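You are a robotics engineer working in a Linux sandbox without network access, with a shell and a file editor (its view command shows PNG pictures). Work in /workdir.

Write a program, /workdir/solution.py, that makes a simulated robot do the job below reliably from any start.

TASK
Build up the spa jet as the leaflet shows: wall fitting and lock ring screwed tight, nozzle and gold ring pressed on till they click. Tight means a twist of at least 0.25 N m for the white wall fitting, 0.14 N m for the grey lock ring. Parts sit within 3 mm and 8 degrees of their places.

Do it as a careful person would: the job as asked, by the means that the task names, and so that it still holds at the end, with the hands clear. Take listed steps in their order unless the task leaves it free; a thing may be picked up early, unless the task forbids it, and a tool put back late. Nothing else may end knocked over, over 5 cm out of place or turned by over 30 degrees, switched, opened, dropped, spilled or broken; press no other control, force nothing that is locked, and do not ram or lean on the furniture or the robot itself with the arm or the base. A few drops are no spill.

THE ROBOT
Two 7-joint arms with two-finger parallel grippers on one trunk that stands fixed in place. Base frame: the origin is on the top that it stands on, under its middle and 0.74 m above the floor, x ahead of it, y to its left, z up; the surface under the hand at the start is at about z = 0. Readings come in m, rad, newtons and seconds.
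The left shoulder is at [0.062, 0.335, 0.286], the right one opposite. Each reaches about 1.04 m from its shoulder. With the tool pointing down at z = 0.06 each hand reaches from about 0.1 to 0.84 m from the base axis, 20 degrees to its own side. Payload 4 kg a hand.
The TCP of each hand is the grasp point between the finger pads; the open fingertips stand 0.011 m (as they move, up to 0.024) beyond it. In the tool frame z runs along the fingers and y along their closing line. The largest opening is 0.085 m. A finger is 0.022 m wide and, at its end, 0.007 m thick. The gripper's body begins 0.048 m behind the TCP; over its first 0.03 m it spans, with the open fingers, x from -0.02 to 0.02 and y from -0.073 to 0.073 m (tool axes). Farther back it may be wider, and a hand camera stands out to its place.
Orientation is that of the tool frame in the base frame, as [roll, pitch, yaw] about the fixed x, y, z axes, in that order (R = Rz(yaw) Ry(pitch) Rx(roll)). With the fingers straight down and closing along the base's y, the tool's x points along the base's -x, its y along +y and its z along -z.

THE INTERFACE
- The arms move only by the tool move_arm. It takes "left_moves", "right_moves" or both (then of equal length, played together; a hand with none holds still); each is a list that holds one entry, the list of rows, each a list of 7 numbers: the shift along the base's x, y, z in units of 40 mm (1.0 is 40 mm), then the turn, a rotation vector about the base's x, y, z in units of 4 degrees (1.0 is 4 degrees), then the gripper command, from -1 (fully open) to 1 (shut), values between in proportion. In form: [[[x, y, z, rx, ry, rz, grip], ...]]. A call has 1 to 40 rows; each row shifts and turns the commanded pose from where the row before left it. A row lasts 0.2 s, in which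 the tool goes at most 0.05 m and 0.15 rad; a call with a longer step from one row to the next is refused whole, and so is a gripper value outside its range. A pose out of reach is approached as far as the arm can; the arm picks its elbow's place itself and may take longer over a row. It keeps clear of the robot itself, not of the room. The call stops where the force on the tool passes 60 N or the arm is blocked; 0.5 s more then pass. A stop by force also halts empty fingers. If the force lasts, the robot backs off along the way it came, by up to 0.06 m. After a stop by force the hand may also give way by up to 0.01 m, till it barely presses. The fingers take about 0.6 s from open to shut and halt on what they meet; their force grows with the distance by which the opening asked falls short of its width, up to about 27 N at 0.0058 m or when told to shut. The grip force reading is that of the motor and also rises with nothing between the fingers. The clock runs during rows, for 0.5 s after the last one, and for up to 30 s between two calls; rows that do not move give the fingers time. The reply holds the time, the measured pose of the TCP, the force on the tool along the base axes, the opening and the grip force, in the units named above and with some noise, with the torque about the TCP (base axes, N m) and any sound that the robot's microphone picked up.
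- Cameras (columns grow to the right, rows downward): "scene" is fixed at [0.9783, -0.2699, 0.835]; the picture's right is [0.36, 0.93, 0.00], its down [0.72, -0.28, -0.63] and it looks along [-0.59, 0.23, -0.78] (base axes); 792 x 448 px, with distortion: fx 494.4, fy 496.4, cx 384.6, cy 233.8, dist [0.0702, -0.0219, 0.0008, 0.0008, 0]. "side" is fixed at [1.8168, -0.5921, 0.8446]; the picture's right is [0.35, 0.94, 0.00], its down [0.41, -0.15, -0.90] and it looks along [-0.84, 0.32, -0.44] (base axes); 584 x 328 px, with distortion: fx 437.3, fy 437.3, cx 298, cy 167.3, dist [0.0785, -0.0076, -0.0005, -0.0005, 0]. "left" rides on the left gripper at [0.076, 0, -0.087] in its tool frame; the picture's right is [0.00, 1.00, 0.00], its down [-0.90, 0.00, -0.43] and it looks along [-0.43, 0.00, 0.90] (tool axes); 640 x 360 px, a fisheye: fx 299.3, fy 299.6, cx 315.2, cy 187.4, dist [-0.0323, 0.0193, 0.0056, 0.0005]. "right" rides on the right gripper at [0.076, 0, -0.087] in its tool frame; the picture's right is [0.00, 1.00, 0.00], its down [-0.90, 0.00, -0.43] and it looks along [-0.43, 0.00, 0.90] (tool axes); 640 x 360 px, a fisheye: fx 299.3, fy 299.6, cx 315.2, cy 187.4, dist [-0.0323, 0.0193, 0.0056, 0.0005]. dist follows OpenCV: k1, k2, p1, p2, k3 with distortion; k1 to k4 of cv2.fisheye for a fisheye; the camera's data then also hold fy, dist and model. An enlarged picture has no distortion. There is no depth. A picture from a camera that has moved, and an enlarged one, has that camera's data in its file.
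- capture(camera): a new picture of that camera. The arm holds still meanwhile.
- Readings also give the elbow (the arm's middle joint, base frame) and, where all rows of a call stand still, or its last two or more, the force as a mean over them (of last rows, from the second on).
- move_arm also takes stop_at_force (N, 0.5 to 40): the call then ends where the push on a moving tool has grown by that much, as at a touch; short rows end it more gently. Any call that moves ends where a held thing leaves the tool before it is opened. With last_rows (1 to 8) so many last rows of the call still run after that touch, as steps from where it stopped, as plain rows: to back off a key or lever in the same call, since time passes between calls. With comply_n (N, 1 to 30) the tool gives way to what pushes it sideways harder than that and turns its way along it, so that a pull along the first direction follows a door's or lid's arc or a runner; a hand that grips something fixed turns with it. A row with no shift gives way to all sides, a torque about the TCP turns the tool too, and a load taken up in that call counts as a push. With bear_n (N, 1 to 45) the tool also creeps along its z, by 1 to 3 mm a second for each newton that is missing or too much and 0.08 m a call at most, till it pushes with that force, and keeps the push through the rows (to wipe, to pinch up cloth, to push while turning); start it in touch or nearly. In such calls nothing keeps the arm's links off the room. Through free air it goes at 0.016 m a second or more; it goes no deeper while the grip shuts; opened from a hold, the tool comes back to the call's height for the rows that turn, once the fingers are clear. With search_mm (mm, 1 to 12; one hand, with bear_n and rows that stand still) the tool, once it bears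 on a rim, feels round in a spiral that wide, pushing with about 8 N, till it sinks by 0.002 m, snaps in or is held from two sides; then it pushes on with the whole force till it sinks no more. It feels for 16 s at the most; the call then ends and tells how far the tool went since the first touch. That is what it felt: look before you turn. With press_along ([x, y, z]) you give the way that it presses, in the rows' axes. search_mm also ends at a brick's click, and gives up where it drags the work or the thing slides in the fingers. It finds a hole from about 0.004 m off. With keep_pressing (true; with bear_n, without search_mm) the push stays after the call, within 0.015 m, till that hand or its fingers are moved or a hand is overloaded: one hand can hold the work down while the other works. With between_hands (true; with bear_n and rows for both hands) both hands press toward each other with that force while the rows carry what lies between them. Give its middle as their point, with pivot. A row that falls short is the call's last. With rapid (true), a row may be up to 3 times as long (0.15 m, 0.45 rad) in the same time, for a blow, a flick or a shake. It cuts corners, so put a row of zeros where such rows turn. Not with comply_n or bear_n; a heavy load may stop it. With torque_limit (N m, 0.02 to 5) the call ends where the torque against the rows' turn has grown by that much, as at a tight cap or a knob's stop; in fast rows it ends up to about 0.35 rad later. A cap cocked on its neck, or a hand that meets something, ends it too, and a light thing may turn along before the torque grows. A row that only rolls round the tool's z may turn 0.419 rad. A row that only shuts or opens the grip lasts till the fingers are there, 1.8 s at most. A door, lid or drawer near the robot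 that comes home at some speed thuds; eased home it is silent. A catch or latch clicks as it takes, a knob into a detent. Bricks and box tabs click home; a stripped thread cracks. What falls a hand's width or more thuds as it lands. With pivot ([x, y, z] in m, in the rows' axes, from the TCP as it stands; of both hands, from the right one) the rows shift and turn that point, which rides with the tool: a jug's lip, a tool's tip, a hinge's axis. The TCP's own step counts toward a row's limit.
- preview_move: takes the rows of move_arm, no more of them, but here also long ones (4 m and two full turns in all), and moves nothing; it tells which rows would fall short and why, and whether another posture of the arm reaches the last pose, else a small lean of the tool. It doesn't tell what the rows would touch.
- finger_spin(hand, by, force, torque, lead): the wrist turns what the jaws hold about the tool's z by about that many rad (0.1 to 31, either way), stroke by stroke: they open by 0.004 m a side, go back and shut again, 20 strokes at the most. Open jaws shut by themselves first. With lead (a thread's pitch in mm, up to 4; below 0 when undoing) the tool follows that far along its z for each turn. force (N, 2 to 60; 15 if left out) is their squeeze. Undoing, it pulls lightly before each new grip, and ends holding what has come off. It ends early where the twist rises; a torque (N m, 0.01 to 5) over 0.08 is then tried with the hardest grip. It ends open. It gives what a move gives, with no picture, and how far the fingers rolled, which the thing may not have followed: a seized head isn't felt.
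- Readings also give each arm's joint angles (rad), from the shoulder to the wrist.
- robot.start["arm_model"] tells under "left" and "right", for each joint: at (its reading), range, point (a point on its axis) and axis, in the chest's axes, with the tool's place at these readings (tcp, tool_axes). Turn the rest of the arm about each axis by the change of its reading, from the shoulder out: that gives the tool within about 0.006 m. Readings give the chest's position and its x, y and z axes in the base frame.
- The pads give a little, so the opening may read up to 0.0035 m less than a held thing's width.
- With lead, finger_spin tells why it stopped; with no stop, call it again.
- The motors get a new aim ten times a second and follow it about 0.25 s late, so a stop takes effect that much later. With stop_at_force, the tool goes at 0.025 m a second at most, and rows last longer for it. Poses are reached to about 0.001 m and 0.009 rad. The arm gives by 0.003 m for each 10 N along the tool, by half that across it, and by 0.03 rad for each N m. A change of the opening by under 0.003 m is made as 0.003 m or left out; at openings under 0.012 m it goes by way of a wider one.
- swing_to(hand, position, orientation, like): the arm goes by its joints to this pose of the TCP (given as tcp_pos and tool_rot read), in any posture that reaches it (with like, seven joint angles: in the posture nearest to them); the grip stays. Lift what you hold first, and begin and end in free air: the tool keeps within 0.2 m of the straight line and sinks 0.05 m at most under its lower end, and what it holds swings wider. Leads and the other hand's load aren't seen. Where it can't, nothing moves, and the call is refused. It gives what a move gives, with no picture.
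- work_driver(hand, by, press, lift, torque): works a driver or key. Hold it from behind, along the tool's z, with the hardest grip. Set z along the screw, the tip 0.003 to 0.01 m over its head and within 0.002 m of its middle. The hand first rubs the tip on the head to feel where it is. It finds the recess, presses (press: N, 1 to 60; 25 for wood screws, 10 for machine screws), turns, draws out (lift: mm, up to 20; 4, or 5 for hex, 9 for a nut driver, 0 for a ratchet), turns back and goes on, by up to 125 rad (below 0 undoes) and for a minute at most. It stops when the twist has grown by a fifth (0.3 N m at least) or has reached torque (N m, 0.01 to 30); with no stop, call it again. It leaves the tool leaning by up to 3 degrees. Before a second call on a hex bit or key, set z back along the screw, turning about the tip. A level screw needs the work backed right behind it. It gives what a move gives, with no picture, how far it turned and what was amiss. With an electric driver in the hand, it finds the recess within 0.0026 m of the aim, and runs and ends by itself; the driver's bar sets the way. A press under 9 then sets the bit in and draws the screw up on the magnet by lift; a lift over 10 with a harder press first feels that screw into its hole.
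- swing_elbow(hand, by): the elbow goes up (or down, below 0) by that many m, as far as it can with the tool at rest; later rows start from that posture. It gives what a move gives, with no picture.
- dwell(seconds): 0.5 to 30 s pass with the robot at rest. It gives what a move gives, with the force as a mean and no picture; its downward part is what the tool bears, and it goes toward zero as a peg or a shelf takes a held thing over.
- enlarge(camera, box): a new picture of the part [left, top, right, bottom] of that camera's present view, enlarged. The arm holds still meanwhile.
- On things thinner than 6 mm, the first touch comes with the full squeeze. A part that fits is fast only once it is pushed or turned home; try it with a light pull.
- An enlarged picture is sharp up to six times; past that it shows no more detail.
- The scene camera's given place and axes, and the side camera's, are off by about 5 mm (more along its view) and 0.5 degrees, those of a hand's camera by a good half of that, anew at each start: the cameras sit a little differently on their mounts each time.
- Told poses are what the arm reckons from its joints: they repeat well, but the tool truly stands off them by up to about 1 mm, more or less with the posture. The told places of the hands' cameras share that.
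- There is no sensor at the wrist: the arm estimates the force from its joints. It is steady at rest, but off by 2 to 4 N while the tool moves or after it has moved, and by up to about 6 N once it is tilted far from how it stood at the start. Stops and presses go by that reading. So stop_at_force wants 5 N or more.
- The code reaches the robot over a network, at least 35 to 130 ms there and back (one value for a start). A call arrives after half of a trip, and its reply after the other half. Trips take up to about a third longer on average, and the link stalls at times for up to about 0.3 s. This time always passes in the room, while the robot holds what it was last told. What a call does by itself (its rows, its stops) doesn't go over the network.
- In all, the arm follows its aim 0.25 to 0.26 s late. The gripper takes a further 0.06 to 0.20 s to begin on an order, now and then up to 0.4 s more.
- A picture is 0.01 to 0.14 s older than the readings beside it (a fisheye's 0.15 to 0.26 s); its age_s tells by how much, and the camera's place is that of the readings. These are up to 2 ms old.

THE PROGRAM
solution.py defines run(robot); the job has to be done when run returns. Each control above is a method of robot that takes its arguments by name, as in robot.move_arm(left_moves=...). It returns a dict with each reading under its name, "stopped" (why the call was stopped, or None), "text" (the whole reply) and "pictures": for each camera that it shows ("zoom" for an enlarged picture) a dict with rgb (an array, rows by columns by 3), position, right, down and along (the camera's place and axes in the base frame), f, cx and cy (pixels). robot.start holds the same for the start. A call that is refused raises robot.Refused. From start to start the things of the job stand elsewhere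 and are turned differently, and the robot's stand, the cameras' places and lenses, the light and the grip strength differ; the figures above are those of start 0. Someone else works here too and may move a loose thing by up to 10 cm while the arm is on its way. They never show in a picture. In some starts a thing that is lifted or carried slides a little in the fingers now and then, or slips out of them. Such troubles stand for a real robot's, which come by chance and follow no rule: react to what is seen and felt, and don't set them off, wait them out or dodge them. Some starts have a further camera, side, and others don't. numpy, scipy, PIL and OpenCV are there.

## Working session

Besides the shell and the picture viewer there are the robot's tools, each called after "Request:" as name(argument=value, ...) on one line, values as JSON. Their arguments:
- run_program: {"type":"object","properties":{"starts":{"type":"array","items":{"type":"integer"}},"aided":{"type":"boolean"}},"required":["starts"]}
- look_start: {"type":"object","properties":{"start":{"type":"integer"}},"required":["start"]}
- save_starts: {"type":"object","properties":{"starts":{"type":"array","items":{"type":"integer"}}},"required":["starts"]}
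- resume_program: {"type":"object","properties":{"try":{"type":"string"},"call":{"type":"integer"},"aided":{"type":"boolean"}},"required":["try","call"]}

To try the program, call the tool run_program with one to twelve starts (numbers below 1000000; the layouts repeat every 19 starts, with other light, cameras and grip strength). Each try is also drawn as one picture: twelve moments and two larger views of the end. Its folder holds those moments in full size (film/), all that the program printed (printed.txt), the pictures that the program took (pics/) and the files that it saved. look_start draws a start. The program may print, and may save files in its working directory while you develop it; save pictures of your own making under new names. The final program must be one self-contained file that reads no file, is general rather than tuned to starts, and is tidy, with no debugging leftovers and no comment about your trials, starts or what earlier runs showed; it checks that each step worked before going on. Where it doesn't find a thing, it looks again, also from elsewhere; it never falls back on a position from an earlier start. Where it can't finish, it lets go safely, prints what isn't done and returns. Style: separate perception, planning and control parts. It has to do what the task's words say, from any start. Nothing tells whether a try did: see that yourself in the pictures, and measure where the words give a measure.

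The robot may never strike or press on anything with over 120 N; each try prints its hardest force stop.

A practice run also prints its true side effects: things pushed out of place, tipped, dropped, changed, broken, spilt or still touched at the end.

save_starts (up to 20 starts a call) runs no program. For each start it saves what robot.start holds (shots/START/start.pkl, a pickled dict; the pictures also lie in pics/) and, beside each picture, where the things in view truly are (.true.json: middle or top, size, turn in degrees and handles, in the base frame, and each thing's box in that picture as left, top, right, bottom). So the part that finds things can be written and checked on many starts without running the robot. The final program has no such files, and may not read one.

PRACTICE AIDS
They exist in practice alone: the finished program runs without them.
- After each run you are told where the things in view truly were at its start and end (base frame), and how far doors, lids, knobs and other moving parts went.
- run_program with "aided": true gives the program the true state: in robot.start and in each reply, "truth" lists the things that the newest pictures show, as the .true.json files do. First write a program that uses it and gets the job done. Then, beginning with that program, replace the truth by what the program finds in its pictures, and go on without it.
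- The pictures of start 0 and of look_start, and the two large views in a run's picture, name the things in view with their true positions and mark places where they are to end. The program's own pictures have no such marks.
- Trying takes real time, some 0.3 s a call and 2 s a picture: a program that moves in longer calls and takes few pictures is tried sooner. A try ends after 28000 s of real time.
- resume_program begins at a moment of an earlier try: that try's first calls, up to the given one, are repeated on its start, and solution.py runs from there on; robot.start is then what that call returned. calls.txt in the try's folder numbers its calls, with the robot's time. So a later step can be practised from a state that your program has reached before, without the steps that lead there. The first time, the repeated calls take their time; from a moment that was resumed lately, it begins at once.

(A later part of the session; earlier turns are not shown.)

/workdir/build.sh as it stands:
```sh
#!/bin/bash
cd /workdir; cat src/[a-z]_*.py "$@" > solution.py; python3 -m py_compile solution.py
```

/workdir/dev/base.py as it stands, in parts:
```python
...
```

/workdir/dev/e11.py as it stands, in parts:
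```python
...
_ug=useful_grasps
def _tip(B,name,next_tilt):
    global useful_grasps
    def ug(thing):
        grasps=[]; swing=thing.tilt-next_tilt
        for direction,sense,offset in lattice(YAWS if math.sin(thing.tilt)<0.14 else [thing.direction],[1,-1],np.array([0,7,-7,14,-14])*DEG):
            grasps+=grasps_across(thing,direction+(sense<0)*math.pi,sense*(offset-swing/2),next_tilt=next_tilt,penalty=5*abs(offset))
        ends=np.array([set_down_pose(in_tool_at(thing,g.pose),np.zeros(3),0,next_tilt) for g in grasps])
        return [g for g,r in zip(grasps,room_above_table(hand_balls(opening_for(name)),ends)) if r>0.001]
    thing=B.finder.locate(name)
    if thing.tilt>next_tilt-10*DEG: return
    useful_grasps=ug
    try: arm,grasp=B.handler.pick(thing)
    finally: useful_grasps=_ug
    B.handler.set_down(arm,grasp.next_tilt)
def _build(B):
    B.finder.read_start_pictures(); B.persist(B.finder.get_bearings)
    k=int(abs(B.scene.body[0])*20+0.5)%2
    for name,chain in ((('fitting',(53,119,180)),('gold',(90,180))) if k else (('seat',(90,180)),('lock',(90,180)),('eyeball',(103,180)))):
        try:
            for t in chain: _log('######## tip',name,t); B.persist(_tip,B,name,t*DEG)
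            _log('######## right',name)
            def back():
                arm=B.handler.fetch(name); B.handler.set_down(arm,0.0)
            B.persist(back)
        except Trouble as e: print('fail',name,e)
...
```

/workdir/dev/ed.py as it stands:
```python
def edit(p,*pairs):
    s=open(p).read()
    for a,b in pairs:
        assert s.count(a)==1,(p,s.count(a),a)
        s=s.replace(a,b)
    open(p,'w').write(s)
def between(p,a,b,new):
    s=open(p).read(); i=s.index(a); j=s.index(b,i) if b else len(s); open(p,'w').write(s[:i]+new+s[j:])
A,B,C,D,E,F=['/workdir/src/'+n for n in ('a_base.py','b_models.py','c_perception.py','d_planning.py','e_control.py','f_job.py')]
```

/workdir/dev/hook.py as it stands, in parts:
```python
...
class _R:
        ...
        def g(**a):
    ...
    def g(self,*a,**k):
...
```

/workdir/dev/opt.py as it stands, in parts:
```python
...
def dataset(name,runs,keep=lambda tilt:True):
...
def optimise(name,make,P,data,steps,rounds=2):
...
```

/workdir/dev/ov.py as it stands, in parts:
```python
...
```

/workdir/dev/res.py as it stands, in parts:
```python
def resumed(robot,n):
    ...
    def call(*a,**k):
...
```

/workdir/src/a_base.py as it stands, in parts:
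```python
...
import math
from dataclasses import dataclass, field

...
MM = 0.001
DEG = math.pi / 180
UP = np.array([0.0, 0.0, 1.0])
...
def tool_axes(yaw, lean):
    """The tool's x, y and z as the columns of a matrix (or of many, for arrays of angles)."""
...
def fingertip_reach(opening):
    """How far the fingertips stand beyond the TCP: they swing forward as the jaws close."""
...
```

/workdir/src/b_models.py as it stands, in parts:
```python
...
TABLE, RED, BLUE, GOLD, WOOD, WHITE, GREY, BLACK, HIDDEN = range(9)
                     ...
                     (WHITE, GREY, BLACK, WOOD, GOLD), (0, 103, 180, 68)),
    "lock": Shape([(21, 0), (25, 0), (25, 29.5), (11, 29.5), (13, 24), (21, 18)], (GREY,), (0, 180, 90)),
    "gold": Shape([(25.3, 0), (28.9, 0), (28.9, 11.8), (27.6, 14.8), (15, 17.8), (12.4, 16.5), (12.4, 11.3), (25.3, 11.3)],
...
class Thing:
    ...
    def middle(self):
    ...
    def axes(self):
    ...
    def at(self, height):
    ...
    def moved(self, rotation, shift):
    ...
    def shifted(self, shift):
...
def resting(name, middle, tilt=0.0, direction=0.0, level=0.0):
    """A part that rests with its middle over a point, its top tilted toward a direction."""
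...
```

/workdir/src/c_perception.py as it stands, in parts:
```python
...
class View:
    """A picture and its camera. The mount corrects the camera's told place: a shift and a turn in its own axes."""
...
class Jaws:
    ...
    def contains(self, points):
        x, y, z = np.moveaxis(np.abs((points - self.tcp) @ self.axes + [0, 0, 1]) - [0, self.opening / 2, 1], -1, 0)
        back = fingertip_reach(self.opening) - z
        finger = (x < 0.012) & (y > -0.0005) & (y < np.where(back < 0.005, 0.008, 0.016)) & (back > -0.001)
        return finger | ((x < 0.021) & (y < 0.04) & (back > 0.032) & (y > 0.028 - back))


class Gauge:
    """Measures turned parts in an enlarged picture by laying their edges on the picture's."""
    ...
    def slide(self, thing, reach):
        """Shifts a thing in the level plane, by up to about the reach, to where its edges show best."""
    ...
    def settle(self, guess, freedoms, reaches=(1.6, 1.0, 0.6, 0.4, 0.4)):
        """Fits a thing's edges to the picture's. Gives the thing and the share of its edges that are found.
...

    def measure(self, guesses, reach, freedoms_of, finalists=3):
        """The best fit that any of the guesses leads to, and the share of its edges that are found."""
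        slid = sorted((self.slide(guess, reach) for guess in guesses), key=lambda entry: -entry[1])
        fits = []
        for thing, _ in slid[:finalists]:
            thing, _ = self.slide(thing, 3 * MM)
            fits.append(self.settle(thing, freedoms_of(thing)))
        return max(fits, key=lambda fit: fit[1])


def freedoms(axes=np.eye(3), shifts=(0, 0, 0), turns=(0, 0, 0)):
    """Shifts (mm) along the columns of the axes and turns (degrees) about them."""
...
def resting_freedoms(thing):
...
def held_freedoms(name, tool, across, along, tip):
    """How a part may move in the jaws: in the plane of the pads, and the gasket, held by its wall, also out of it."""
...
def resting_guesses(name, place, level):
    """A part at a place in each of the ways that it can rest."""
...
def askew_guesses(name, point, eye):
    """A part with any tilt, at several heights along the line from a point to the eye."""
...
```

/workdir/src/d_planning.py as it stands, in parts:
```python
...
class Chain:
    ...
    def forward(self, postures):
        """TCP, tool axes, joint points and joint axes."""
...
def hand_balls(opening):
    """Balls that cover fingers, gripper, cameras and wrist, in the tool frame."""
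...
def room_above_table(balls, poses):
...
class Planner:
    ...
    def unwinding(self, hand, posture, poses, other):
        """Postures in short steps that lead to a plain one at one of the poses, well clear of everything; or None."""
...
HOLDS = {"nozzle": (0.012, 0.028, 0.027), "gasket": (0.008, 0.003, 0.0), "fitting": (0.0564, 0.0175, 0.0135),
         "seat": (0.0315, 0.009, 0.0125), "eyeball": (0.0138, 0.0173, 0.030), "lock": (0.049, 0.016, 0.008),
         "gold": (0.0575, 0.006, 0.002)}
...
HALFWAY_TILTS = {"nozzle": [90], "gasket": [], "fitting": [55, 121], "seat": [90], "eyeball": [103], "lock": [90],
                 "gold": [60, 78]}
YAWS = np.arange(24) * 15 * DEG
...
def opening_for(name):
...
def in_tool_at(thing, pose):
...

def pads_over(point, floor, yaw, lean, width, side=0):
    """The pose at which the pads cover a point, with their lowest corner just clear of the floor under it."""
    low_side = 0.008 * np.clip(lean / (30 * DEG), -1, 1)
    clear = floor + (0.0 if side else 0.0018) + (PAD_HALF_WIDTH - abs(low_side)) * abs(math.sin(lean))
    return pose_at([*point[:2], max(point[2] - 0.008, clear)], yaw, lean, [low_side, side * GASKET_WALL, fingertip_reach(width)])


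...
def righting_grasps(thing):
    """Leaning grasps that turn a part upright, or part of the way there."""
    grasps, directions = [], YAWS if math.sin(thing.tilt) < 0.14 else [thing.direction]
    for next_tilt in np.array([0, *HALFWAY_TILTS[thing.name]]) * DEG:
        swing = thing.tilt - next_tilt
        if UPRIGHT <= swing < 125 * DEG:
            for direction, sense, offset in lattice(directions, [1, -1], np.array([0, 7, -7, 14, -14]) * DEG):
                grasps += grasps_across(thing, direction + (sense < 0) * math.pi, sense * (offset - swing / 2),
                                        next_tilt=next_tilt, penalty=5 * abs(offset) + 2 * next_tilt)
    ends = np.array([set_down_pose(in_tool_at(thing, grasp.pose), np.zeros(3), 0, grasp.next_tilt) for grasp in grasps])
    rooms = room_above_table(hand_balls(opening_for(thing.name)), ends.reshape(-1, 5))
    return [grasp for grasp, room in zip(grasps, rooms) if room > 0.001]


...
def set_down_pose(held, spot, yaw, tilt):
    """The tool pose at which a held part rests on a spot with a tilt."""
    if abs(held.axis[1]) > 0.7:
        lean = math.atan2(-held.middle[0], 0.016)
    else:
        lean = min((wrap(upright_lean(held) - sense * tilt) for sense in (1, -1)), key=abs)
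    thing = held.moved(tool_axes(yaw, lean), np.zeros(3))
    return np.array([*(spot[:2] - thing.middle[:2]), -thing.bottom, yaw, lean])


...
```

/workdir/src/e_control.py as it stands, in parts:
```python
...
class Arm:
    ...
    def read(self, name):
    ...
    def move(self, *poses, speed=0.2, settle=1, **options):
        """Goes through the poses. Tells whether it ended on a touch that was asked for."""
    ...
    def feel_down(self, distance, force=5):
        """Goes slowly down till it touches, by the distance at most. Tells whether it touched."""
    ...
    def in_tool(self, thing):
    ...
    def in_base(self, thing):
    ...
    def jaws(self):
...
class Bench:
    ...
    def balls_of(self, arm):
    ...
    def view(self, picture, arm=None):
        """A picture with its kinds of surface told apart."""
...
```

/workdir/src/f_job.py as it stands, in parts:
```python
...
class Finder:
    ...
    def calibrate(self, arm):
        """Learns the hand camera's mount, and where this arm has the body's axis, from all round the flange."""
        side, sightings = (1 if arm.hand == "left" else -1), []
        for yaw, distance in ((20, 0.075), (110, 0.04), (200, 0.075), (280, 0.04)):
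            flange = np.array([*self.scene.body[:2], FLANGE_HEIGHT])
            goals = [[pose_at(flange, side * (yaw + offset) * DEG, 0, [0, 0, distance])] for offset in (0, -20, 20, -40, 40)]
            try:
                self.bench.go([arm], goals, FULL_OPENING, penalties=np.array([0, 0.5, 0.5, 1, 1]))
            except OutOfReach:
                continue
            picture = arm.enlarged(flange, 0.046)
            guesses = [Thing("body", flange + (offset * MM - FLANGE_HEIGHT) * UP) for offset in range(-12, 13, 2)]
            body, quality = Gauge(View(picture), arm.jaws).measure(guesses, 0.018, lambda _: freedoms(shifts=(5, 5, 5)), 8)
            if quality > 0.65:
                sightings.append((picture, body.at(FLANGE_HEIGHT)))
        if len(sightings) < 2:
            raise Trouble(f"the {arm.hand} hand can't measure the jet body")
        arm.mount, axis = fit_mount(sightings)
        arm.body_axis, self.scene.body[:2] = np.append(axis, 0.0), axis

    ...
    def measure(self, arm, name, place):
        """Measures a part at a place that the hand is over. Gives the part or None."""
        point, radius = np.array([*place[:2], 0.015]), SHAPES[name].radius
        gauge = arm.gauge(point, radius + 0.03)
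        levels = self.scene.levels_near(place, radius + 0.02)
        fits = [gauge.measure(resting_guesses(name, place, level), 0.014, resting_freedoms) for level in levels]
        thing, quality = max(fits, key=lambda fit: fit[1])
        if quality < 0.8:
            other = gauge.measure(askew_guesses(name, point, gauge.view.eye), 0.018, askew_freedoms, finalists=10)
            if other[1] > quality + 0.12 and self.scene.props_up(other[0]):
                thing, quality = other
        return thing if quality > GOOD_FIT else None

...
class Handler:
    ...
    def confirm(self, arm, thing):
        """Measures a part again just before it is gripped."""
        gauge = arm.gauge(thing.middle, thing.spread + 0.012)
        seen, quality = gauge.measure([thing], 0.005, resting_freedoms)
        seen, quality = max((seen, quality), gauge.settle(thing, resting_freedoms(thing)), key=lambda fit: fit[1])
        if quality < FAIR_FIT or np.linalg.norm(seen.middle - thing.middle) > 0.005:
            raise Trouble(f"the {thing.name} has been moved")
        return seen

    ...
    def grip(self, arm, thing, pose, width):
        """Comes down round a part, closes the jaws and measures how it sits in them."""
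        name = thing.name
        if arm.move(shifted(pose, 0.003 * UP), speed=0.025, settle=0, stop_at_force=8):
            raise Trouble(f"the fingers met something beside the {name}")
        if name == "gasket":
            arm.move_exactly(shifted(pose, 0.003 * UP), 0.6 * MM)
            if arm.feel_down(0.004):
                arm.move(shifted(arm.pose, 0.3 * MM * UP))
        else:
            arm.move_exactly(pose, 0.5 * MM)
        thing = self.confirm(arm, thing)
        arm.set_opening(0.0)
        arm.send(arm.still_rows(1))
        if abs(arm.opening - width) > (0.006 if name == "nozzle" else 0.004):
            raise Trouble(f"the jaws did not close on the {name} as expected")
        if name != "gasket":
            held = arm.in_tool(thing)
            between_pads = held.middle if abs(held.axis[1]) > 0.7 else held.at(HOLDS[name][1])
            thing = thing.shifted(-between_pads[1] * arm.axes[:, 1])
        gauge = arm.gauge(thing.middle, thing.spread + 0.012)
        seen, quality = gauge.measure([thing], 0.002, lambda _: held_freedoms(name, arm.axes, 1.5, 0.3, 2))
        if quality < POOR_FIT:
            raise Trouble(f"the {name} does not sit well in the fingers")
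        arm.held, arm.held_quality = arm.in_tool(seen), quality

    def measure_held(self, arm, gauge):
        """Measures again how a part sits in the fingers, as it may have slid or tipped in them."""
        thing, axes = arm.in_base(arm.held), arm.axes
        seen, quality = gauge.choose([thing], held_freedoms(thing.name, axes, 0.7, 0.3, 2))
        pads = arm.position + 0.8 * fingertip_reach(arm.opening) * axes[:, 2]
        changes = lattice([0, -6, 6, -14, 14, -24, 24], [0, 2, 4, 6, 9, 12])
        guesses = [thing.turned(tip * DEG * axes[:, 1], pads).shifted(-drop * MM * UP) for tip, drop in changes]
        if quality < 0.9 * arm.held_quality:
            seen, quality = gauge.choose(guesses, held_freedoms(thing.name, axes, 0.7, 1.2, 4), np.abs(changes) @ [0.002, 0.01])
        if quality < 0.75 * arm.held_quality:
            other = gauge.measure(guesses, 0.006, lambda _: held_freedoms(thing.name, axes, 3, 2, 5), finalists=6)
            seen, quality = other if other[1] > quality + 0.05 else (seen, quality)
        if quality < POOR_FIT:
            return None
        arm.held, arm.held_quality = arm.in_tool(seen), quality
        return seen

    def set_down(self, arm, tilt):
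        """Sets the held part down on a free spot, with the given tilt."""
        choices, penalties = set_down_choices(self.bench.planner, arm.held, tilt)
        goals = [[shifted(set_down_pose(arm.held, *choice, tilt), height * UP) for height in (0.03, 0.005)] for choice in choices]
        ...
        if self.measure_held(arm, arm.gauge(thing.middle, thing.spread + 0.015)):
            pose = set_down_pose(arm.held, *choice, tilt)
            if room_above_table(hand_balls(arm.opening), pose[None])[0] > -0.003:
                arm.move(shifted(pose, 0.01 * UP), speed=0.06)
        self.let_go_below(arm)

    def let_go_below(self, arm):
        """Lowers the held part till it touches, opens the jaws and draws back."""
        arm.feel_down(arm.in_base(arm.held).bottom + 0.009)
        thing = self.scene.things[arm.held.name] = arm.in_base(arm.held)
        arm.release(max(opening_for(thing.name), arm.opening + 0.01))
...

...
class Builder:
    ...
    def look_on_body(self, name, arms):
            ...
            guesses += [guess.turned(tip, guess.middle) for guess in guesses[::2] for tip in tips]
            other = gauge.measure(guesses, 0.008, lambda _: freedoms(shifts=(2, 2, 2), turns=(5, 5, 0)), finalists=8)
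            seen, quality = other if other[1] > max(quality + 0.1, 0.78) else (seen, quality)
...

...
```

View /workdir/v/a.png

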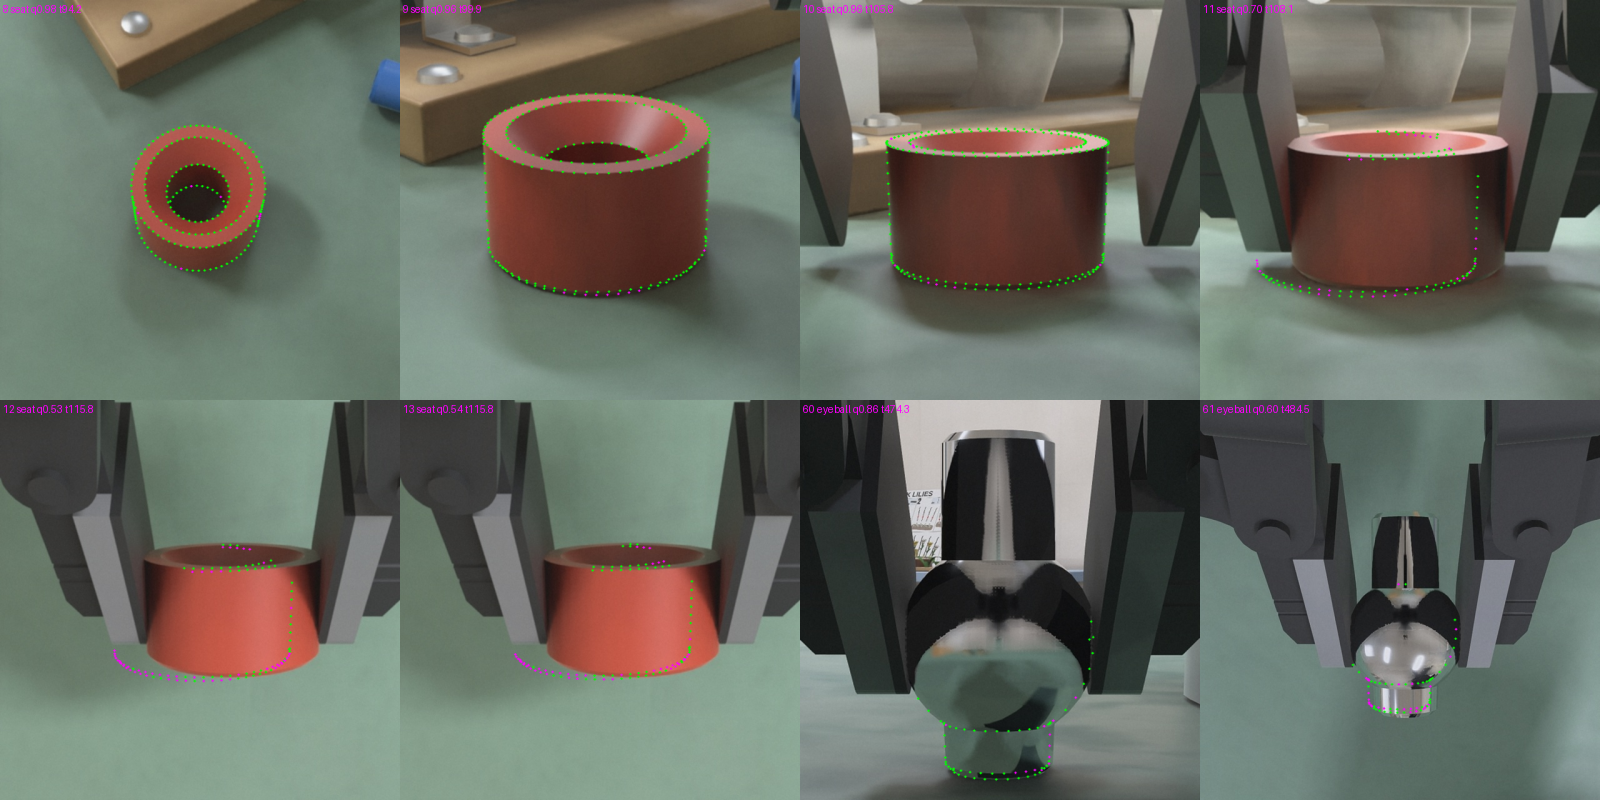

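```bash
cd /workdir && cat > /tmp/p1.py <<'EOF'
exec(open('/workdir/dev/ed.py').read())
edit(C,('''        back = fingertip_reach(self.opening) - z
        finger = (x < 0.012) & (y > -0.0005) & (y < np.where(back < 0.005, 0.008, 0.016)) & (back > -0.001)
        return finger | ((x < 0.021) & (y < 0.04) & (back > 0.032) & (y > 0.028 - back))
''','''        back, splay = fingertip_reach(self.opening) - z, (self.opening / 2 - 0.0052) / 0.045
        finger = (x < 0.012) & (y > -0.0005) & (y < np.where(back < 0.005, 0.008, 0.016)) & (back > -0.001)
        return finger | ((x < 0.021) & (y < 0.04) & (back > 0.034) & (y > (0.034 - back) * splay))
'''),
('''    def measure(self, guesses, reach, freedoms_of, finalists=3):
        """The best fit that any of the guesses leads to, and the share of its edges that are found."""
        slid = sorted((self.slide(guess, reach) for guess in guesses), key=lambda entry: -entry[1])
        fits = []
        for thing, _ in slid[:finalists]:
            thing, _ = self.slide(thing, 3 * MM)
            fits.append(self.settle(thing, freedoms_of(thing)))
        return max(fits, key=lambda fit: fit[1])
''','''    def search(self, guesses, reach, finalists=3):
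        """The guesses whose edges show best once they are slid by up to about the reach."""
        slid = sorted((self.slide(guess, reach) for guess in guesses), key=lambda entry: -entry[1])
        return [self.slide(thing, 3 * MM)[0] for thing, _ in slid[:finalists]]

    def measure(self, guesses, freedoms_of):
        """The best fit that any of some rough guesses leads to, and the share of its edges that are found."""
        return max((self.settle(guess, freedoms_of(guess)) for guess in guesses), key=lambda fit: fit[1])
'''))
edit(F,
('''            body, quality = Gauge(View(picture), arm.jaws).measure(guesses, 0.018, lambda _: freedoms(shifts=(5, 5, 5)), 8)
''','''            gauge = Gauge(View(picture), arm.jaws)
            body, quality = gauge.measure(gauge.search(guesses, 0.018, 8), lambda _: freedoms(shifts=(5, 5, 5)))
'''),
('''[gauge.measure(resting_guesses(name, place, level), 0.014, resting_freedoms) for level in levels]''',
 '''[gauge.measure(gauge.search(resting_guesses(name, place, level), 0.014), resting_freedoms) for level in levels]'''),
('''gauge.measure(askew_guesses(name, point, gauge.view.eye), 0.018, askew_freedoms, finalists=10)''',
 '''gauge.measure(gauge.search(askew_guesses(name, point, gauge.view.eye), 0.018, 10), askew_freedoms)'''),
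('''        seen, quality = gauge.measure([thing], 0.005, resting_freedoms)
        seen, quality = max((seen, quality), gauge.settle(thing, resting_freedoms(thing)), key=lambda fit: fit[1])
''','''        seen, quality = gauge.measure([thing, *gauge.search([thing], 0.005)], resting_freedoms)
'''),
('''        if name != "gasket":
            held = arm.in_tool(thing)
            between_pads = held.middle if abs(held.axis[1]) > 0.7 else held.at(HOLDS[name][1])
            thing = thing.shifted(-between_pads[1] * arm.axes[:, 1])
        gauge = arm.gauge(thing.middle, thing.spread + 0.012)
        seen, quality = gauge.measure([thing], 0.002, lambda _: held_freedoms(name, arm.axes, 1.5, 0.3, 2))
''','''        thing = between_pads(thing, arm.jaws)
        gauge = arm.gauge(thing.middle, thing.spread + 0.012)
        guesses = [between_pads(guess, arm.jaws) for guess in [thing, *gauge.search([thing], 0.002)]]
        seen, quality = gauge.measure(guesses, lambda _: held_freedoms(name, arm.axes, 1.5, 0.3, 2))
'''),
('''            other = gauge.measure(guesses, 0.006, lambda _: held_freedoms(thing.name, axes, 3, 2, 5), finalists=6)
''','''            guesses = [between_pads(guess, arm.jaws) for guess in gauge.search(guesses, 0.006, 6)]
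            other = gauge.measure(guesses, lambda _: held_freedoms(thing.name, axes, 3, 2, 5))
'''),
('''gauge.measure(guesses, 0.008, lambda _: freedoms(shifts=(2, 2, 2), turns=(5, 5, 0)), finalists=8)''',
 '''gauge.measure(gauge.search(guesses, 0.008, 8), lambda _: freedoms(shifts=(2, 2, 2), turns=(5, 5, 0)))'''),
('''            pose = set_down_pose(arm.held, *choice, tilt)
            if room_above_table(hand_balls(arm.opening), pose[None])[0] > -0.003:
                arm.move(shifted(pose, 0.01 * UP), speed=0.06)
''','''            arm.move(shifted(set_down_pose(arm.held, *choice, tilt), 0.01 * UP), speed=0.06)
'''),
('''        """Lowers the held part till it touches, opens the jaws and draws back."""
        arm.feel_down(arm.in_base(arm.held).bottom + 0.009)
''','''        """Lowers the held part till it touches or the hand can go no lower, opens the jaws and draws back."""
        body_room = room_above_table(np.array([ball for ball in hand_balls(arm.opening) if ball[3] > 0.01]), arm.pose[None])
        arm.feel_down(min(arm.in_base(arm.held).bottom + 0.009, body_room[0] + 0.003))
'''))
edit(D,
('''"gold": [60, 78]}''','''"gold": [56, 61]}'''),
('''def pads_over(''','''def between_pads(thing, jaws):
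    """A part as closing jaws leave it, midway between them; but the gasket, taken by its wall, stays."""
    if thing.name == "gasket":
        return thing
    closing_line = jaws.axes[:, 1]
    waist = thing.middle if abs(thing.axis @ closing_line) > 0.7 else thing.at(HOLDS[thing.name][1])
    return thing.shifted((jaws.tcp - waist) @ closing_line * closing_line)


def pads_over('''),
('''    """Leaning grasps that turn a part upright, or part of the way there."""''',
'''    """Leaning grasps that turn a part upright, or part of the way there.

    The gold ring can't stand on its rim, so it is let go just above the table, tilted so that it tips upright.
    """'''),
('''    ends = np.array([set_down_pose(in_tool_at(thing, grasp.pose), np.zeros(3), 0, grasp.next_tilt) for grasp in grasps])
    rooms = room_above_table(hand_balls(opening_for(thing.name)), ends.reshape(-1, 5))
    return [grasp for grasp, room in zip(grasps, rooms) if room > 0.001]
''','''    return [grasp for grasp in grasps if gap_at_release(thing, grasp) < (0.028 if thing.name == "gold" else 0.0002)]


def gap_at_release(thing, grasp):
    """How high over the table a part stays when it is set down from a grasp."""
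    held = in_tool_at(thing, grasp.pose)
    pose = set_down_pose(held, np.zeros(3), 0, grasp.next_tilt)
    return held.moved(tool_axes(*pose[3:]), pose[:3]).bottom
'''),
('''    """The tool pose at which a held part rests on a spot with a tilt."""''',
 '''    """The tool pose at which a held part rests on a spot with a tilt, or is as low as the hand allows."""'''),
('''    return np.array([*(spot[:2] - thing.middle[:2]), -thing.bottom, yaw, lean])
''','''    room = room_above_table(hand_balls(opening_for(held.name)), np.array([[0, 0, 0, yaw, lean]]))[0]
    return np.array([*(spot[:2] - thing.middle[:2]), max(-thing.bottom, 0.001 - room), yaw, lean])
'''))
EOF
python3 /tmp/p1.py && ./build.sh dev/hook.py && grep -n "measure(" dev/*.py | cut -c1-140; cat > /tmp/t1.py <<'EOF'
exec(open('/workdir/dev/base.py').read())
for name,tilt in (('gold',180),('lock',180),('lock',90),('seat',180),('seat',90),('nozzle',90),('nozzle',180),('fitting',180),('fitting',121),('fitting',55),('eyeball',103),('eyeball',180),('eyeball',68)):
    t=resting(name,np.array([0.4,0.1,0]),tilt*DEG,0.3); t0=time.time(); gs=righting_grasps(t); dt=time.time()-t0
    rooms=room_above_table(hand_balls(opening_for(name)),np.array([g.pose+[0,0,0.002,0,0] for g in gs]).reshape(-1,5))
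    print(name,tilt,len(gs),f'{dt:.2f}s',sorted({(round(g.next_tilt/DEG),round(g.pose[4]/DEG),round(r*1e3),round(gap_at_release(t,g)*1e3)) for g,r in zip(gs,rooms) if r>-0.002}))
EOF
python3 /tmp/t1.py
```

```text
dev/data.py:11:                t,q=g.measure([Thing('body',np.array([*sc.body[:2],z*MM])) for z in (-9,-6,-3,0,3,6,9)],0.015,lambda t:freedo
dev/hook.py:46:def _measure(self,*a,**k):
dev/sim.py:4:    def measure(s,g,*a,**k): return g[0],0.95
dev/t_eye3.py:15:    f,q=g.measure(resting_guesses('eyeball',t.middle+np.array([0.003,-0.004,0]),0),0.014,resting_freedoms)
dev/t_eye4.py:6:    f,q=g.measure(resting_guesses('eyeball',t.middle+np.array([0.003,-0.004,0]),0),0.014,resting_freedoms,fin)
gold 180 384 0.12s [(56, 48, 1, 24), (61, -60, 2, 16), (61, 46, 7, 18)]
lock 180 192 0.05s [(90, -59, 5, 0), (90, -52, 8, 0), (90, -45, 9, 0), (90, 31, 10, 0), (90, 38, 9, 0), (90, 45, 9, 0)]
lock 90 7 0.00s [(0, -59, 16, 0), (0, -52, 20, 0), (0, -45, 20, 0), (0, 38, 21, 0), (0, 45, 20, 0), (0, 52, 5, 0)]
seat 180 192 0.05s [(90, -59, 5, 0), (90, -52, 6, 0), (90, -45, 6, 0), (90, 31, 6, 0), (90, 38, 6, 0), (90, 45, 6, 0)]
seat 90 2 0.00s [(0, -59, 9, 0)]
nozzle 90 9 0.00s [(0, -59, 5, 0), (0, -52, 6, 0), (0, -45, 6, 0), (0, -38, 6, 0), (0, 31, 6, 0), (0, 38, 6, 0), (0, 45, 6, 0)]
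nozzle 180 0 0.05s []
fitting 180 240 0.06s [(121, -44, 13, 0), (121, -36, 13, 0), (121, -29, 14, 0), (121, -22, 13, 0), (121, -15, 13, 0), (121, 15, 13, 0), (121, 22, 13, 0), (121, 29, 14, 0), (121, 36, 13, 0), (121, 44, 13, 0)]
fitting 121 14 0.01s [(55, -47, 21, 0), (55, -40, 22, 0), (55, -33, 22, 0), (55, -26, 22, 0), (55, -19, 22, 0), (55, 19, 22, 0), (55, 26, 22, 0), (55, 33, 22, 0), (55, 40, 22, 0), (55, 47, 17, 0)]
fitting 55 10 0.00s [(0, -42, 20, 0), (0, -34, 21, 0), (0, -27, 21, 0), (0, -20, 21, 0), (0, -13, 21, 0), (0, 13, 21, 0), (0, 20, 21, 0), (0, 27, 21, 0), (0, 34, 21, 0), (0, 42, 20, 0)]
eyeball 103 6 0.00s [(0, -58, 6, 0), (0, 45, 6, 0)]
eyeball 180 144 0.06s [(103, -52, 18, 0), (103, -45, 19, 0), (103, -38, 19, 0), (103, 38, 19, 0), (103, 45, 19, 0), (103, 52, 6, 0)]
eyeball 68 10 0.00s [(0, -48, 7, 0), (0, -41, 7, 0), (0, -34, 7, 0), (0, -27, 7, 0), (0, -20, 7, 0), (0, 20, 7, 0), (0, 27, 7, 0), (0, 34, 7, 0), (0, 41, 7, 0), (0, 48, 5, 0)]
```

```bash
cd /workdir && cat > /tmp/p2.py <<'EOF'
exec(open('/workdir/dev/ed.py').read())
edit(D,
('''"gold": [56, 61]}''','''"gold": [58]}'''),
('''    return [grasp for grasp in grasps if gap_at_release(thing, grasp) < (0.028 if thing.name == "gold" else 0.0002)]
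''','''    gaps = [gap_at_release(thing, grasp) for grasp in grasps]
    return [replace(grasp, penalty=grasp.penalty + 800 * (gap - min(gaps))) for grasp, gap in zip(grasps, gaps)
            if gap < (0.028 if thing.name == "gold" else 0.004)]
'''))
edit(A,('from dataclasses import dataclass, field','from dataclasses import dataclass, field, replace'))
EOF
python3 /tmp/p2.py; python3 /tmp/t1.py | cut -c1-250; cat dev/sim.py | head -30
```

```text
gold 180 192 0.06s [(58, -61, -1, 20), (58, 47, 3, 22)]
lock 180 216 0.06s [(90, -59, 5, 0), (90, -52, 8, 0), (90, -45, 9, 0), (90, -38, 9, 2), (90, 31, 10, 0), (90, 38, 9, 0), (90, 45, 9, 0)]
lock 90 8 0.00s [(0, -59, 16, 0), (0, -52, 20, 0), (0, -45, 20, 0), (0, 31, 21, 1), (0, 38, 21, 0), (0, 45, 20, 0), (0, 52, 5, 0)]
seat 180 192 0.06s [(90, -59, 5, 0), (90, -52, 6, 0), (90, -45, 6, 0), (90, 31, 6, 0), (90, 38, 6, 0), (90, 45, 6, 0)]
seat 90 6 0.00s [(0, -59, 9, 0), (0, -52, 10, 1), (0, -45, 10, 3), (0, 45, 10, 3)]
nozzle 90 9 0.00s [(0, -59, 5, 0), (0, -52, 6, 0), (0, -45, 6, 0), (0, -38, 6, 0), (0, 31, 6, 0), (0, 38, 6, 0), (0, 45, 6, 0)]
nozzle 180 96 0.06s [(90, -59, 5, 1), (90, -52, 6, 3)]
fitting 180 240 0.07s [(121, -44, 13, 0), (121, -36, 13, 0), (121, -29, 14, 0), (121, -22, 13, 0), (121, -15, 13, 0), (121, 15, 13, 0), (121, 22, 13, 0), (121, 29, 14, 0), (121, 36, 13, 0), (121, 44, 13, 0)]
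fitting 121 14 0.01s [(55, -47, 21, 0), (55, -40, 22, 0), (55, -33, 22, 0), (55, -26, 22, 0), (55, -19, 22, 0), (55, 19, 22, 0), (55, 26, 22, 0), (55, 33, 22, 0), (55, 40, 22, 0), (55, 47, 17, 0)]
fitting 55 10 0.00s [(0, -42, 20, 0), (0, -34, 21, 0), (0, -27, 21, 0), (0, -20, 21, 0), (0, -13, 21, 0), (0, 13, 21, 0), (0, 20, 21, 0), (0, 27, 21, 0), (0, 34, 21, 0), (0, 42, 20, 0)]
eyeball 103 6 0.00s [(0, -58, 6, 0), (0, 45, 6, 0)]
eyeball 180 216 0.08s [(103, -52, 18, 0), (103, -45, 19, 0), (103, -38, 19, 0), (103, -32, 19, 2), (103, 24, 19, 2), (103, 32, 19, 2), (103, 38, 19, 0), (103, 45, 19, 0), (103, 52, 6, 0)]
eyeball 68 10 0.00s [(0, -48, 7, 0), (0, -41, 7, 0), (0, -34, 7, 0), (0, -27, 7, 0), (0, -20, 7, 0), (0, 20, 7, 0), (0, 27, 7, 0), (0, 34, 7, 0), (0, 41, 7, 0), (0, 48, 5, 0)]
"""offline planning test: python3 dev/sim.py mode first last"""
exec(open('/workdir/dev/base.py').read())
class FG:
    def measure(s,g,*a,**k): return g[0],0.95
    def choose(s,g,*a,**k): return g[0],0.95
Arm.gauge=lambda s,*a,**k: FG()
Arm.enlarged=None
EV=[]
def _locate(s,name):
    t=s.scene.things[name]; s.hover(t.middle,0.075,[]); return t
Finder.locate=_locate
def _grip(s,arm,thing,pose,width):
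    arm.move(pose); arm.set_opening(width); arm.held,arm.held_quality=arm.in_tool(thing),0.9
    EV.append(f"{arm.hand[0]}{pose[4]/DEG:.0f}{'e' if abs(arm.held.axis[1])>0.7 else ''}")
Handler.grip=_grip
_lg=Handler.let_go_below
def _let(s,arm):
    n=arm.held.name; _lg(s,arm); t=s.scene.things[n]; s.scene.things[n]=resting(n,t.middle,t.resting_tilt if not(n=='gold' and t.tilt<85*DEG) else 0,t.direction); EV.append(f"->{t.middle[0]:.2f},{t.middle[1]:.2f}")
Handler.let_go_below=_let
Arm.feel_down=lambda s,d,f=5: s.move(shifted(s.pose,-max(0,d-0.009)*UP))
def setup(n):
    st=load_start(n); B=Builder(Fake(st)); B.finder.read_start_pictures(); fill_scene(B.scene,st['truth'])
    for a in B.bench.arms: a.body_axis=np.array([*B.scene.body[:2],0]); B.bench.park(a)
    return B
def carry(B,name):
    arm=B.handler.fetch(name); top=B.scene.stack_top
    B.bench.go([arm],[[pose_at(arm.body_axis+(top+gap)*UP,yaw,upright_lean(arm.held),arm.held.foot) for gap in (0.018,0.011)] for yaw in YAWS])
    arm.set_opening(0.07); B.scene.stack.append(Thing(name,SEATS[name][0]*UP))
def random_thing(B,name,rng,mode):
    t=B.scene.things.pop(name); S=B.scene
```

```bash
cd /workdir && sed -i 's/    def measure(s,g,\*a,\*\*k): return g\[0\],0.95/    def measure(s,g,*a,**k): return g[0],0.95\n    def search(s,g,*a,**k): return g[:1]/' dev/sim.py && grep -h " lock " runs/036_start*/log.txt | grep -E 'measure|choose' | awk '{print $4,$8,$9,$10,$(NF-1),$NF}' | tr '\n' ';' | cut -c1-1500; echo; cat dev/opt.py; python3 dev/show.py 036_start6 v/a.png 39 40 41 42 37 43 34 32
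```

```text
g29/30 -0.2] tilt0.0 err[0.9 ttilt0 q0.83;g30/31 -0.7] tilt0.0 err[1.0 ttilt0 q0.99;g31/32 -0.4] tilt0.0 err[1.0 ttilt0 q0.98;g32/33 -0.2] tilt0.4 err[0.7 ttilt0 q0.99;g33/34 54.8] tilt90.4 err[0.1 0.0 -0.3];g34/35 24.2] tilt89.9 err[0.9 ttilt90 q0.72;g34/36 22.7] tilt89.5 err[0.4 ttilt90 q0.81;g35/37 23.7] tilt89.7 err[0.6 ttilt90 q0.76;g36/38 23.8] tilt89.6 err[0.3 ttilt90 q0.78;g37/39 23.8] tilt89.5 err[0.7 ttilt90 q0.75;g38/40 54.3] tilt89.8 err[0.2 0.2 0.2];g39/41 24.0] tilt89.8 err[0.2 ttilt90 q0.74;g39/42 22.9] tilt89.5 err[0.1 ttilt90 q0.81;g40/43 22.9] tilt88.6 err[-0.2 ttilt90 q0.87;g41/44 23.3] tilt89.2 err[-0.8 ttilt90 q0.95;g42/45 24.9] tilt91.4 err[0.3 ttilt90 q0.90;g43/46 29.6] tilt1.6 err[-0.4 -0.3 -0.1];g44/47 -0.6] tilt0.0 err[0.3 ttilt0 q0.83;g45/48 -0.7] tilt0.0 err[0.1 ttilt0 q0.88;g46/49 -0.6] tilt0.0 err[-0.0 ttilt0 q0.83;g47/50 -0.1] tilt0.9 err[0.2 ttilt0 q0.82;g48/51 30.0] tilt0.4 err[0.1 -0.1 0.1];g29/29 0.4] tilt0.0 err[0.6 ttilt0 q0.79;g29/30 0.8] tilt2.1 err[1.1 ttilt0 q0.69;g30/31 0.2] tilt0.0 err[-9.7 ttilt0 q0.23;g31/32 -0.4] tilt0.0 err[0.7 ttilt0 q0.80;g32/33 -0.9] tilt0.0 err[-0.0 ttilt0 q0.89;g33/34 -0.6] tilt0.0 err[-0.5 ttilt0 q0.96;g34/35 -0.5] tilt0.1 err[-1.4 ttilt0 q0.92;g35/36 55.1] tilt90.1 err[0.6 0.1 0.4];g35/37 55.2] tilt90.0 err[0.6 0.1 0.5];g36/38 24.4] tilt90.4 err[-0.3 ttilt90 q0.74;g36/39 23.0] tilt90.2 err[-0.1 ttilt90 q0.84;g37/40 22.7] tilt88.7 err[-0.9 ttilt90 q0.80;g38/41 23.2] tilt88.6 err[-1.0 ttilt90 q0.69;g39/42 23

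exec(open('/workdir/dev/show.py').read().split("if __na"+"me__")[0])
import re
def dataset(name,runs,keep=lambda tilt:True):
    out=[]
    for run in sum((sorted(glob.glob(f'/workdir/runs/{r}')) for r in runs),[]):
        seen=set()
        for l in open(run+'/log.txt'):
            m=re.search(r'(measure|choose\d+) g(\d+)/(\d+) (\w+) .*? tilt([\d.]+) err\[(.*?)\] ttilt(\d+) q([\d.]+)',l)
            if m and m[4]==name and m[2] not in seen and abs(float(m[5])-int(m[7]))<4 and np.abs(np.array(m[6].split(),float)).max()<2.5 and keep(int(m[7])):
                seen.add(m[2]); out.append((*load_fit(run,int(m[3]))[:2],int(m[7])))
    return out
def fr(t): return freedoms(shifts=(1.5,1.5,0.5))+freedoms(t.axes,turns=(1.5,1.5,0))
def optimise(name,make,P,data,steps,rounds=2):
    def score(P,update=False):
        o=SHAPES[name]; SHAPES[name]=Shape(make(**P),o.colours,o.tilts/DEG); qs=[]
        for i,(g,t,tl) in enumerate(data):
            s,q=g.settle(t,fr(t),(1.0,0.6,0.4) if update else (0.6,0.4)); qs.append(q)
            if update: data[i]=(g,s,tl)
        return np.array(qs)
    def show(qs):
        T=np.array([d[2] for d in data]); return {k:(round(qs[m].mean(),2),round(qs[m].min(),2)) for k in (0,55,90,120,180) for m in [np.abs(T-k)<17] if m.any()}
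    qs=score(P); print('start',show(qs),flush=True); best=qs.mean()
    for _ in range(rounds):
        for k in P:
            for sign in (1,-1):
                moved=False
                while True:
                    Q=dict(P); Q[k]=round(Q[k]+sign*steps,2); v=score(Q).mean()
                    if v<best+0.0015: break
                    best,P,moved=v,Q,True
                if moved: break
        score(P,True); qs=score(P); best=qs.mean(); print(P,show(qs),flush=True); steps/=2
    return P
```

View /workdir/v/a.png

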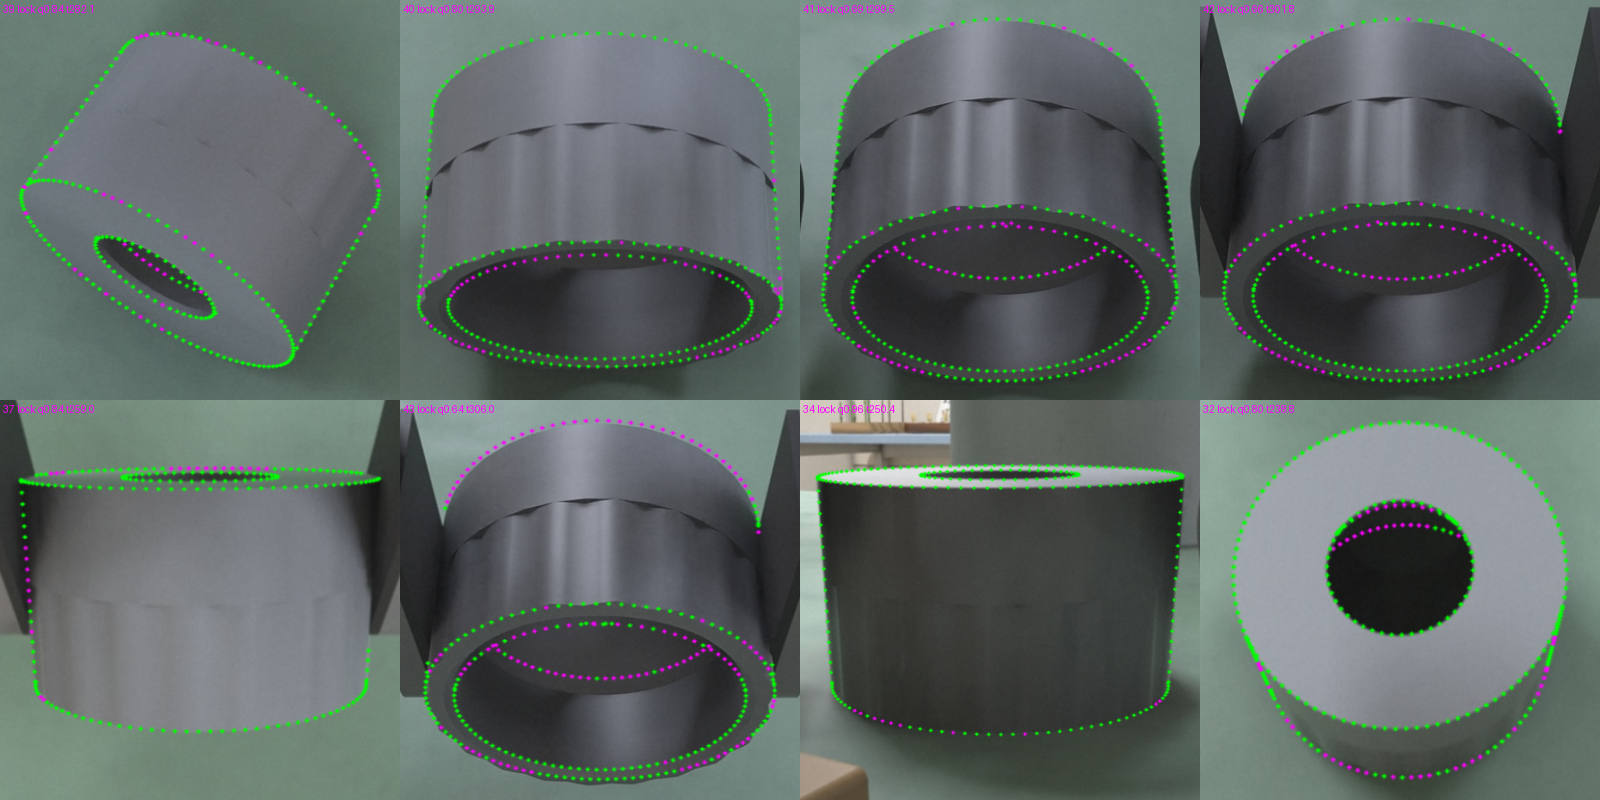

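```bash
cd /workdir && cat > /tmp/o1.py <<'EOF'
exec(open('/workdir/dev/opt.py').read())
data=dataset('lock',['036_start*'])+dataset('lock',['035_start*'],lambda t:t<5)[::2]
print(len(data))
def make(R,Rf,H,rt,ri,hi,hs,rb,rc,hc): return [(rc,0),(Rf,0),(R,H),(rt,H),(ri,hi),(ri,hs),(rb,hs),(rb,hc)]
P=optimise('lock',make,dict(R=25,Rf=24.8,H=29.5,rt=11,ri=13,hi=24,hs=16,rb=21,rc=22,hc=1),data,0.4,3)
print(make(**P))
EOF
python3 /tmp/o1.py
```

```text
60
start {0: (np.float64(0.88), np.float64(0.76)), 90: (np.float64(0.81), np.float64(0.61))}
{'R': 25, 'Rf': 24.8, 'H': 29.5, 'rt': 11, 'ri': 13, 'hi': 24, 'hs': 16.8, 'rb': 21, 'rc': 22.4, 'hc': 1} {0: (np.float64(0.88), np.float64(0.76)), 90: (np.float64(0.85), np.float64(0.69))}
{'R': 25, 'Rf': 24.8, 'H': 29.5, 'rt': 11, 'ri': 13, 'hi': 24, 'hs': 16.8, 'rb': 21, 'rc': 22.4, 'hc': 1} {0: (np.float64(0.88), np.float64(0.76)), 90: (np.float64(0.86), np.float64(0.77))}
{'R': 25, 'Rf': 24.8, 'H': 29.5, 'rt': 11, 'ri': 13, 'hi': 24, 'hs': 16.8, 'rb': 21, 'rc': 22.4, 'hc': 1} {0: (np.float64(0.88), np.float64(0.76)), 90: (np.float64(0.86), np.float64(0.76))}
[(22.4, 0), (24.8, 0), (25, 29.5), (11, 29.5), (13, 24), (13, 16.8), (21, 16.8), (21, 1)]
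```

```bash
cd /workdir && cat > /tmp/p3.py <<'EOF'
exec(open('/workdir/dev/ed.py').read())
edit(B,('''[(21, 0), (25, 0), (25, 29.5), (11, 29.5), (13, 24), (21, 18)], (GREY,), (0, 180, 90)),''',
'''[(22.4, 0), (24.8, 0), (25, 29.5), (11, 29.5), (13, 24), (13, 16.8), (21, 16.8), (21, 1)],
                  (GREY,), (0, 180, 90)),'''))
edit('/workdir/dev/e11.py',('''def _tip(B,name,next_tilt):
    global useful_grasps
    def ug(thing):
        grasps=[]; swing=thing.tilt-next_tilt
''','''def _tip(B,name,next_tilt):
    global useful_grasps
    def ug(thing,next_tilt=next_tilt):
        grasps=[]; swing=thing.tilt-next_tilt
'''),
('''        ends=np.array([set_down_pose(in_tool_at(thing,g.pose),np.zeros(3),0,next_tilt) for g in grasps])
        return [g for g,r in zip(grasps,room_above_table(hand_balls(opening_for(name)),ends)) if r>0.001]
''','''        return [g for g in grasps if gap_at_release(thing,g)<0.005]
'''),
('''    B.handler.set_down(arm,grasp.next_tilt)
''','''    if next_tilt<3: useful_grasps=lambda t: ug(t,math.pi if name!='fitting' or next_tilt>1.5 else 2.1)
    try: B.handler.set_down(arm,grasp.next_tilt)
    finally: useful_grasps=_ug
'''),
("(('fitting',(53,119,180)),('gold',(90,180))) if k","(('gold',(90,180)),('gold',(90,180)),('nozzle',(180,))) if k"))
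EOF
python3 /tmp/p3.py; sed -n 75,84p runs/036_start6/log.txt | cut -c1-220; sed -n 198,207p runs/036_start6/calls.txt | cut -c1-260
```

```text
 317.7 #197 ######## right lock
 320.9 #199   hover left [475.1 339.8] 0.075 yaw-150 lean0
 320.9 #201    measure g41/44 lock foot[489.1 347.6 23.3] tilt88.6 err[-0.7 0.2 -0.4] ttilt90 q0.74
 320.9 #201    measure g41/45 lock foot[488.6 347.4 22.1] tilt88.9 err[-1.2 -0.0 -1.6] ttilt90 q0.77
 329.9 #202 unwind left [ 1.6  0.7  2.5  1.7 -1.   0.7  0.4]
 338.1 #205   !! unwind Trouble the left arm has not swung as planned
 347.1 #207   hover left [476.3 340.2] 0.075 yaw180 lean0
 347.1 #209    measure g42/46 lock foot[488.8 347.8 23.2] tilt88.5 err[-0.9 0.4 -0.4] ttilt90 q0.60
 347.1 #209    measure g42/47 lock foot[488.0 347.8 21.2] tilt89.0 err[-1.7 0.3 -2.5] ttilt90 q0.76
 362.2 #212    measure g43/48 lock foot[490.0 347.5 23.3] tilt90.1 err[0.2 0.1 -0.7] ttilt90 q0.90
198 319.1 s move_arm
199 320.9 s move_arm
200 320.9 s capture
201 321.1 s enlarge
202 329.9 s move_arm
203 331.7 s swing_to
204 333.7 s swing_to
205 338.1 s swing_to
206 342.1 s move_arm
207 347.1 s move_arm
```

```bash
cd /workdir && cat > dev/e13.py <<'EOF'

def run(robot):
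    B=resumed(robot,6); arm=B.bench.arms[0]; side=1
    poses = np.array([[x, side * y, z, side * yaw * DEG, (lean if yaw < 90 else -lean) * DEG]
                          for x, y, z, lean in PARKING for yaw in (0, 25, -25, 130, 155, 180, 205)])
    steps=B.bench.planner.unwinding(arm.hand,arm.posture,poses,B.bench.balls_of(B.bench.other(arm)))
    print(arm.posture); print(steps)
    for posture, position, axes in zip(steps, *B.bench.planner.chains[arm.hand].forward(steps)[:2]):
        reply = arm.call("swing_to", hand=arm.hand, position=position.tolist(), like=posture.tolist(), orientation=Rotation.from_matrix(axes).as_euler("xyz").tolist())
        print(reply['time_s'],arm.posture,arm.position,position,reply['stopped'])
EOF
./build.sh dev/res.py dev/e13.py
```

```text
(no output)
```

Request:
resume_program(try="036_start6", call=202)

```text
start 6: the program ran to its end; ended at 338 s after 3 calls; force stops 0; side effects: none; picture: runs/037_start6/film.png
truly, at the start (base frame, m): black gasket middle [0.293, 0.298, 0.011], turned -114.0 degrees; red ball seat middle [0.376, -0.085, 0.009], turned -76.0 degrees; silver eyeball middle [0.154, 0.29, 0.021], turned 2.0 degrees; blue nozzle middle [0.383, -0.015, 0.009], turned -141.0 degrees; white wall fitting middle [0.394, 0.097, 0.018], turned 153.0 degrees; grey lock ring middle [0.166, -0.004, 0.015], turned 144.0 degrees; gold face ring middle [0.252, -0.339, 0.009], turned 2.0 degrees; spa jet leaflet middle [0.585, 0.031, 0.133], turned -79.0 degrees; gasket rest middle [0.293, 0.298, 0.004], turned -114.0 degrees; jet parts block middle [0.284, 0.19, 0.008], turned -90.0 degrees
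truly, at the end (base frame, m): black gasket middle [0.293, 0.298, 0.011], turned -114.0 degrees; red ball seat middle [0.449, -0.284, 0.009], turned 45.0 degrees; silver eyeball middle [0.154, 0.29, 0.021], turned 2.0 degrees; blue nozzle middle [0.383, -0.015, 0.009], turned -141.0 degrees; white wall fitting middle [0.394, 0.097, 0.018], turned 153.0 degrees; grey lock ring middle [0.477, 0.34, 0.024], turned 120.0 degrees; gold face ring middle [0.252, -0.339, 0.009], turned 2.0 degrees
[ 1.62  0.73  2.46  1.66 -0.96  0.71  0.42]
[[ 1.59  0.29  2.13  1.54 -0.83  0.84  0.66]
 [ 1.55 -0.15  1.79  1.41 -0.71  0.97  0.9 ]
 [ 1.51 -0.59  1.46  1.29 -0.59  1.1   1.14]]
331.8 [ 1.58  0.29  2.13  1.54 -0.84  0.84  0.67] [0.62 0.36 0.59] [0.62 0.36 0.59] None
333.7 [ 1.52 -0.18  1.72  1.41 -0.64  0.94  0.85] [0.61 0.33 0.6 ] [0.61 0.33 0.6 ] None
338.1 [ 0.07  0.3   1.15  1.29 -1.71  1.92  1.47] [0.55 0.36 0.68] [0.55 0.36 0.68] None
```

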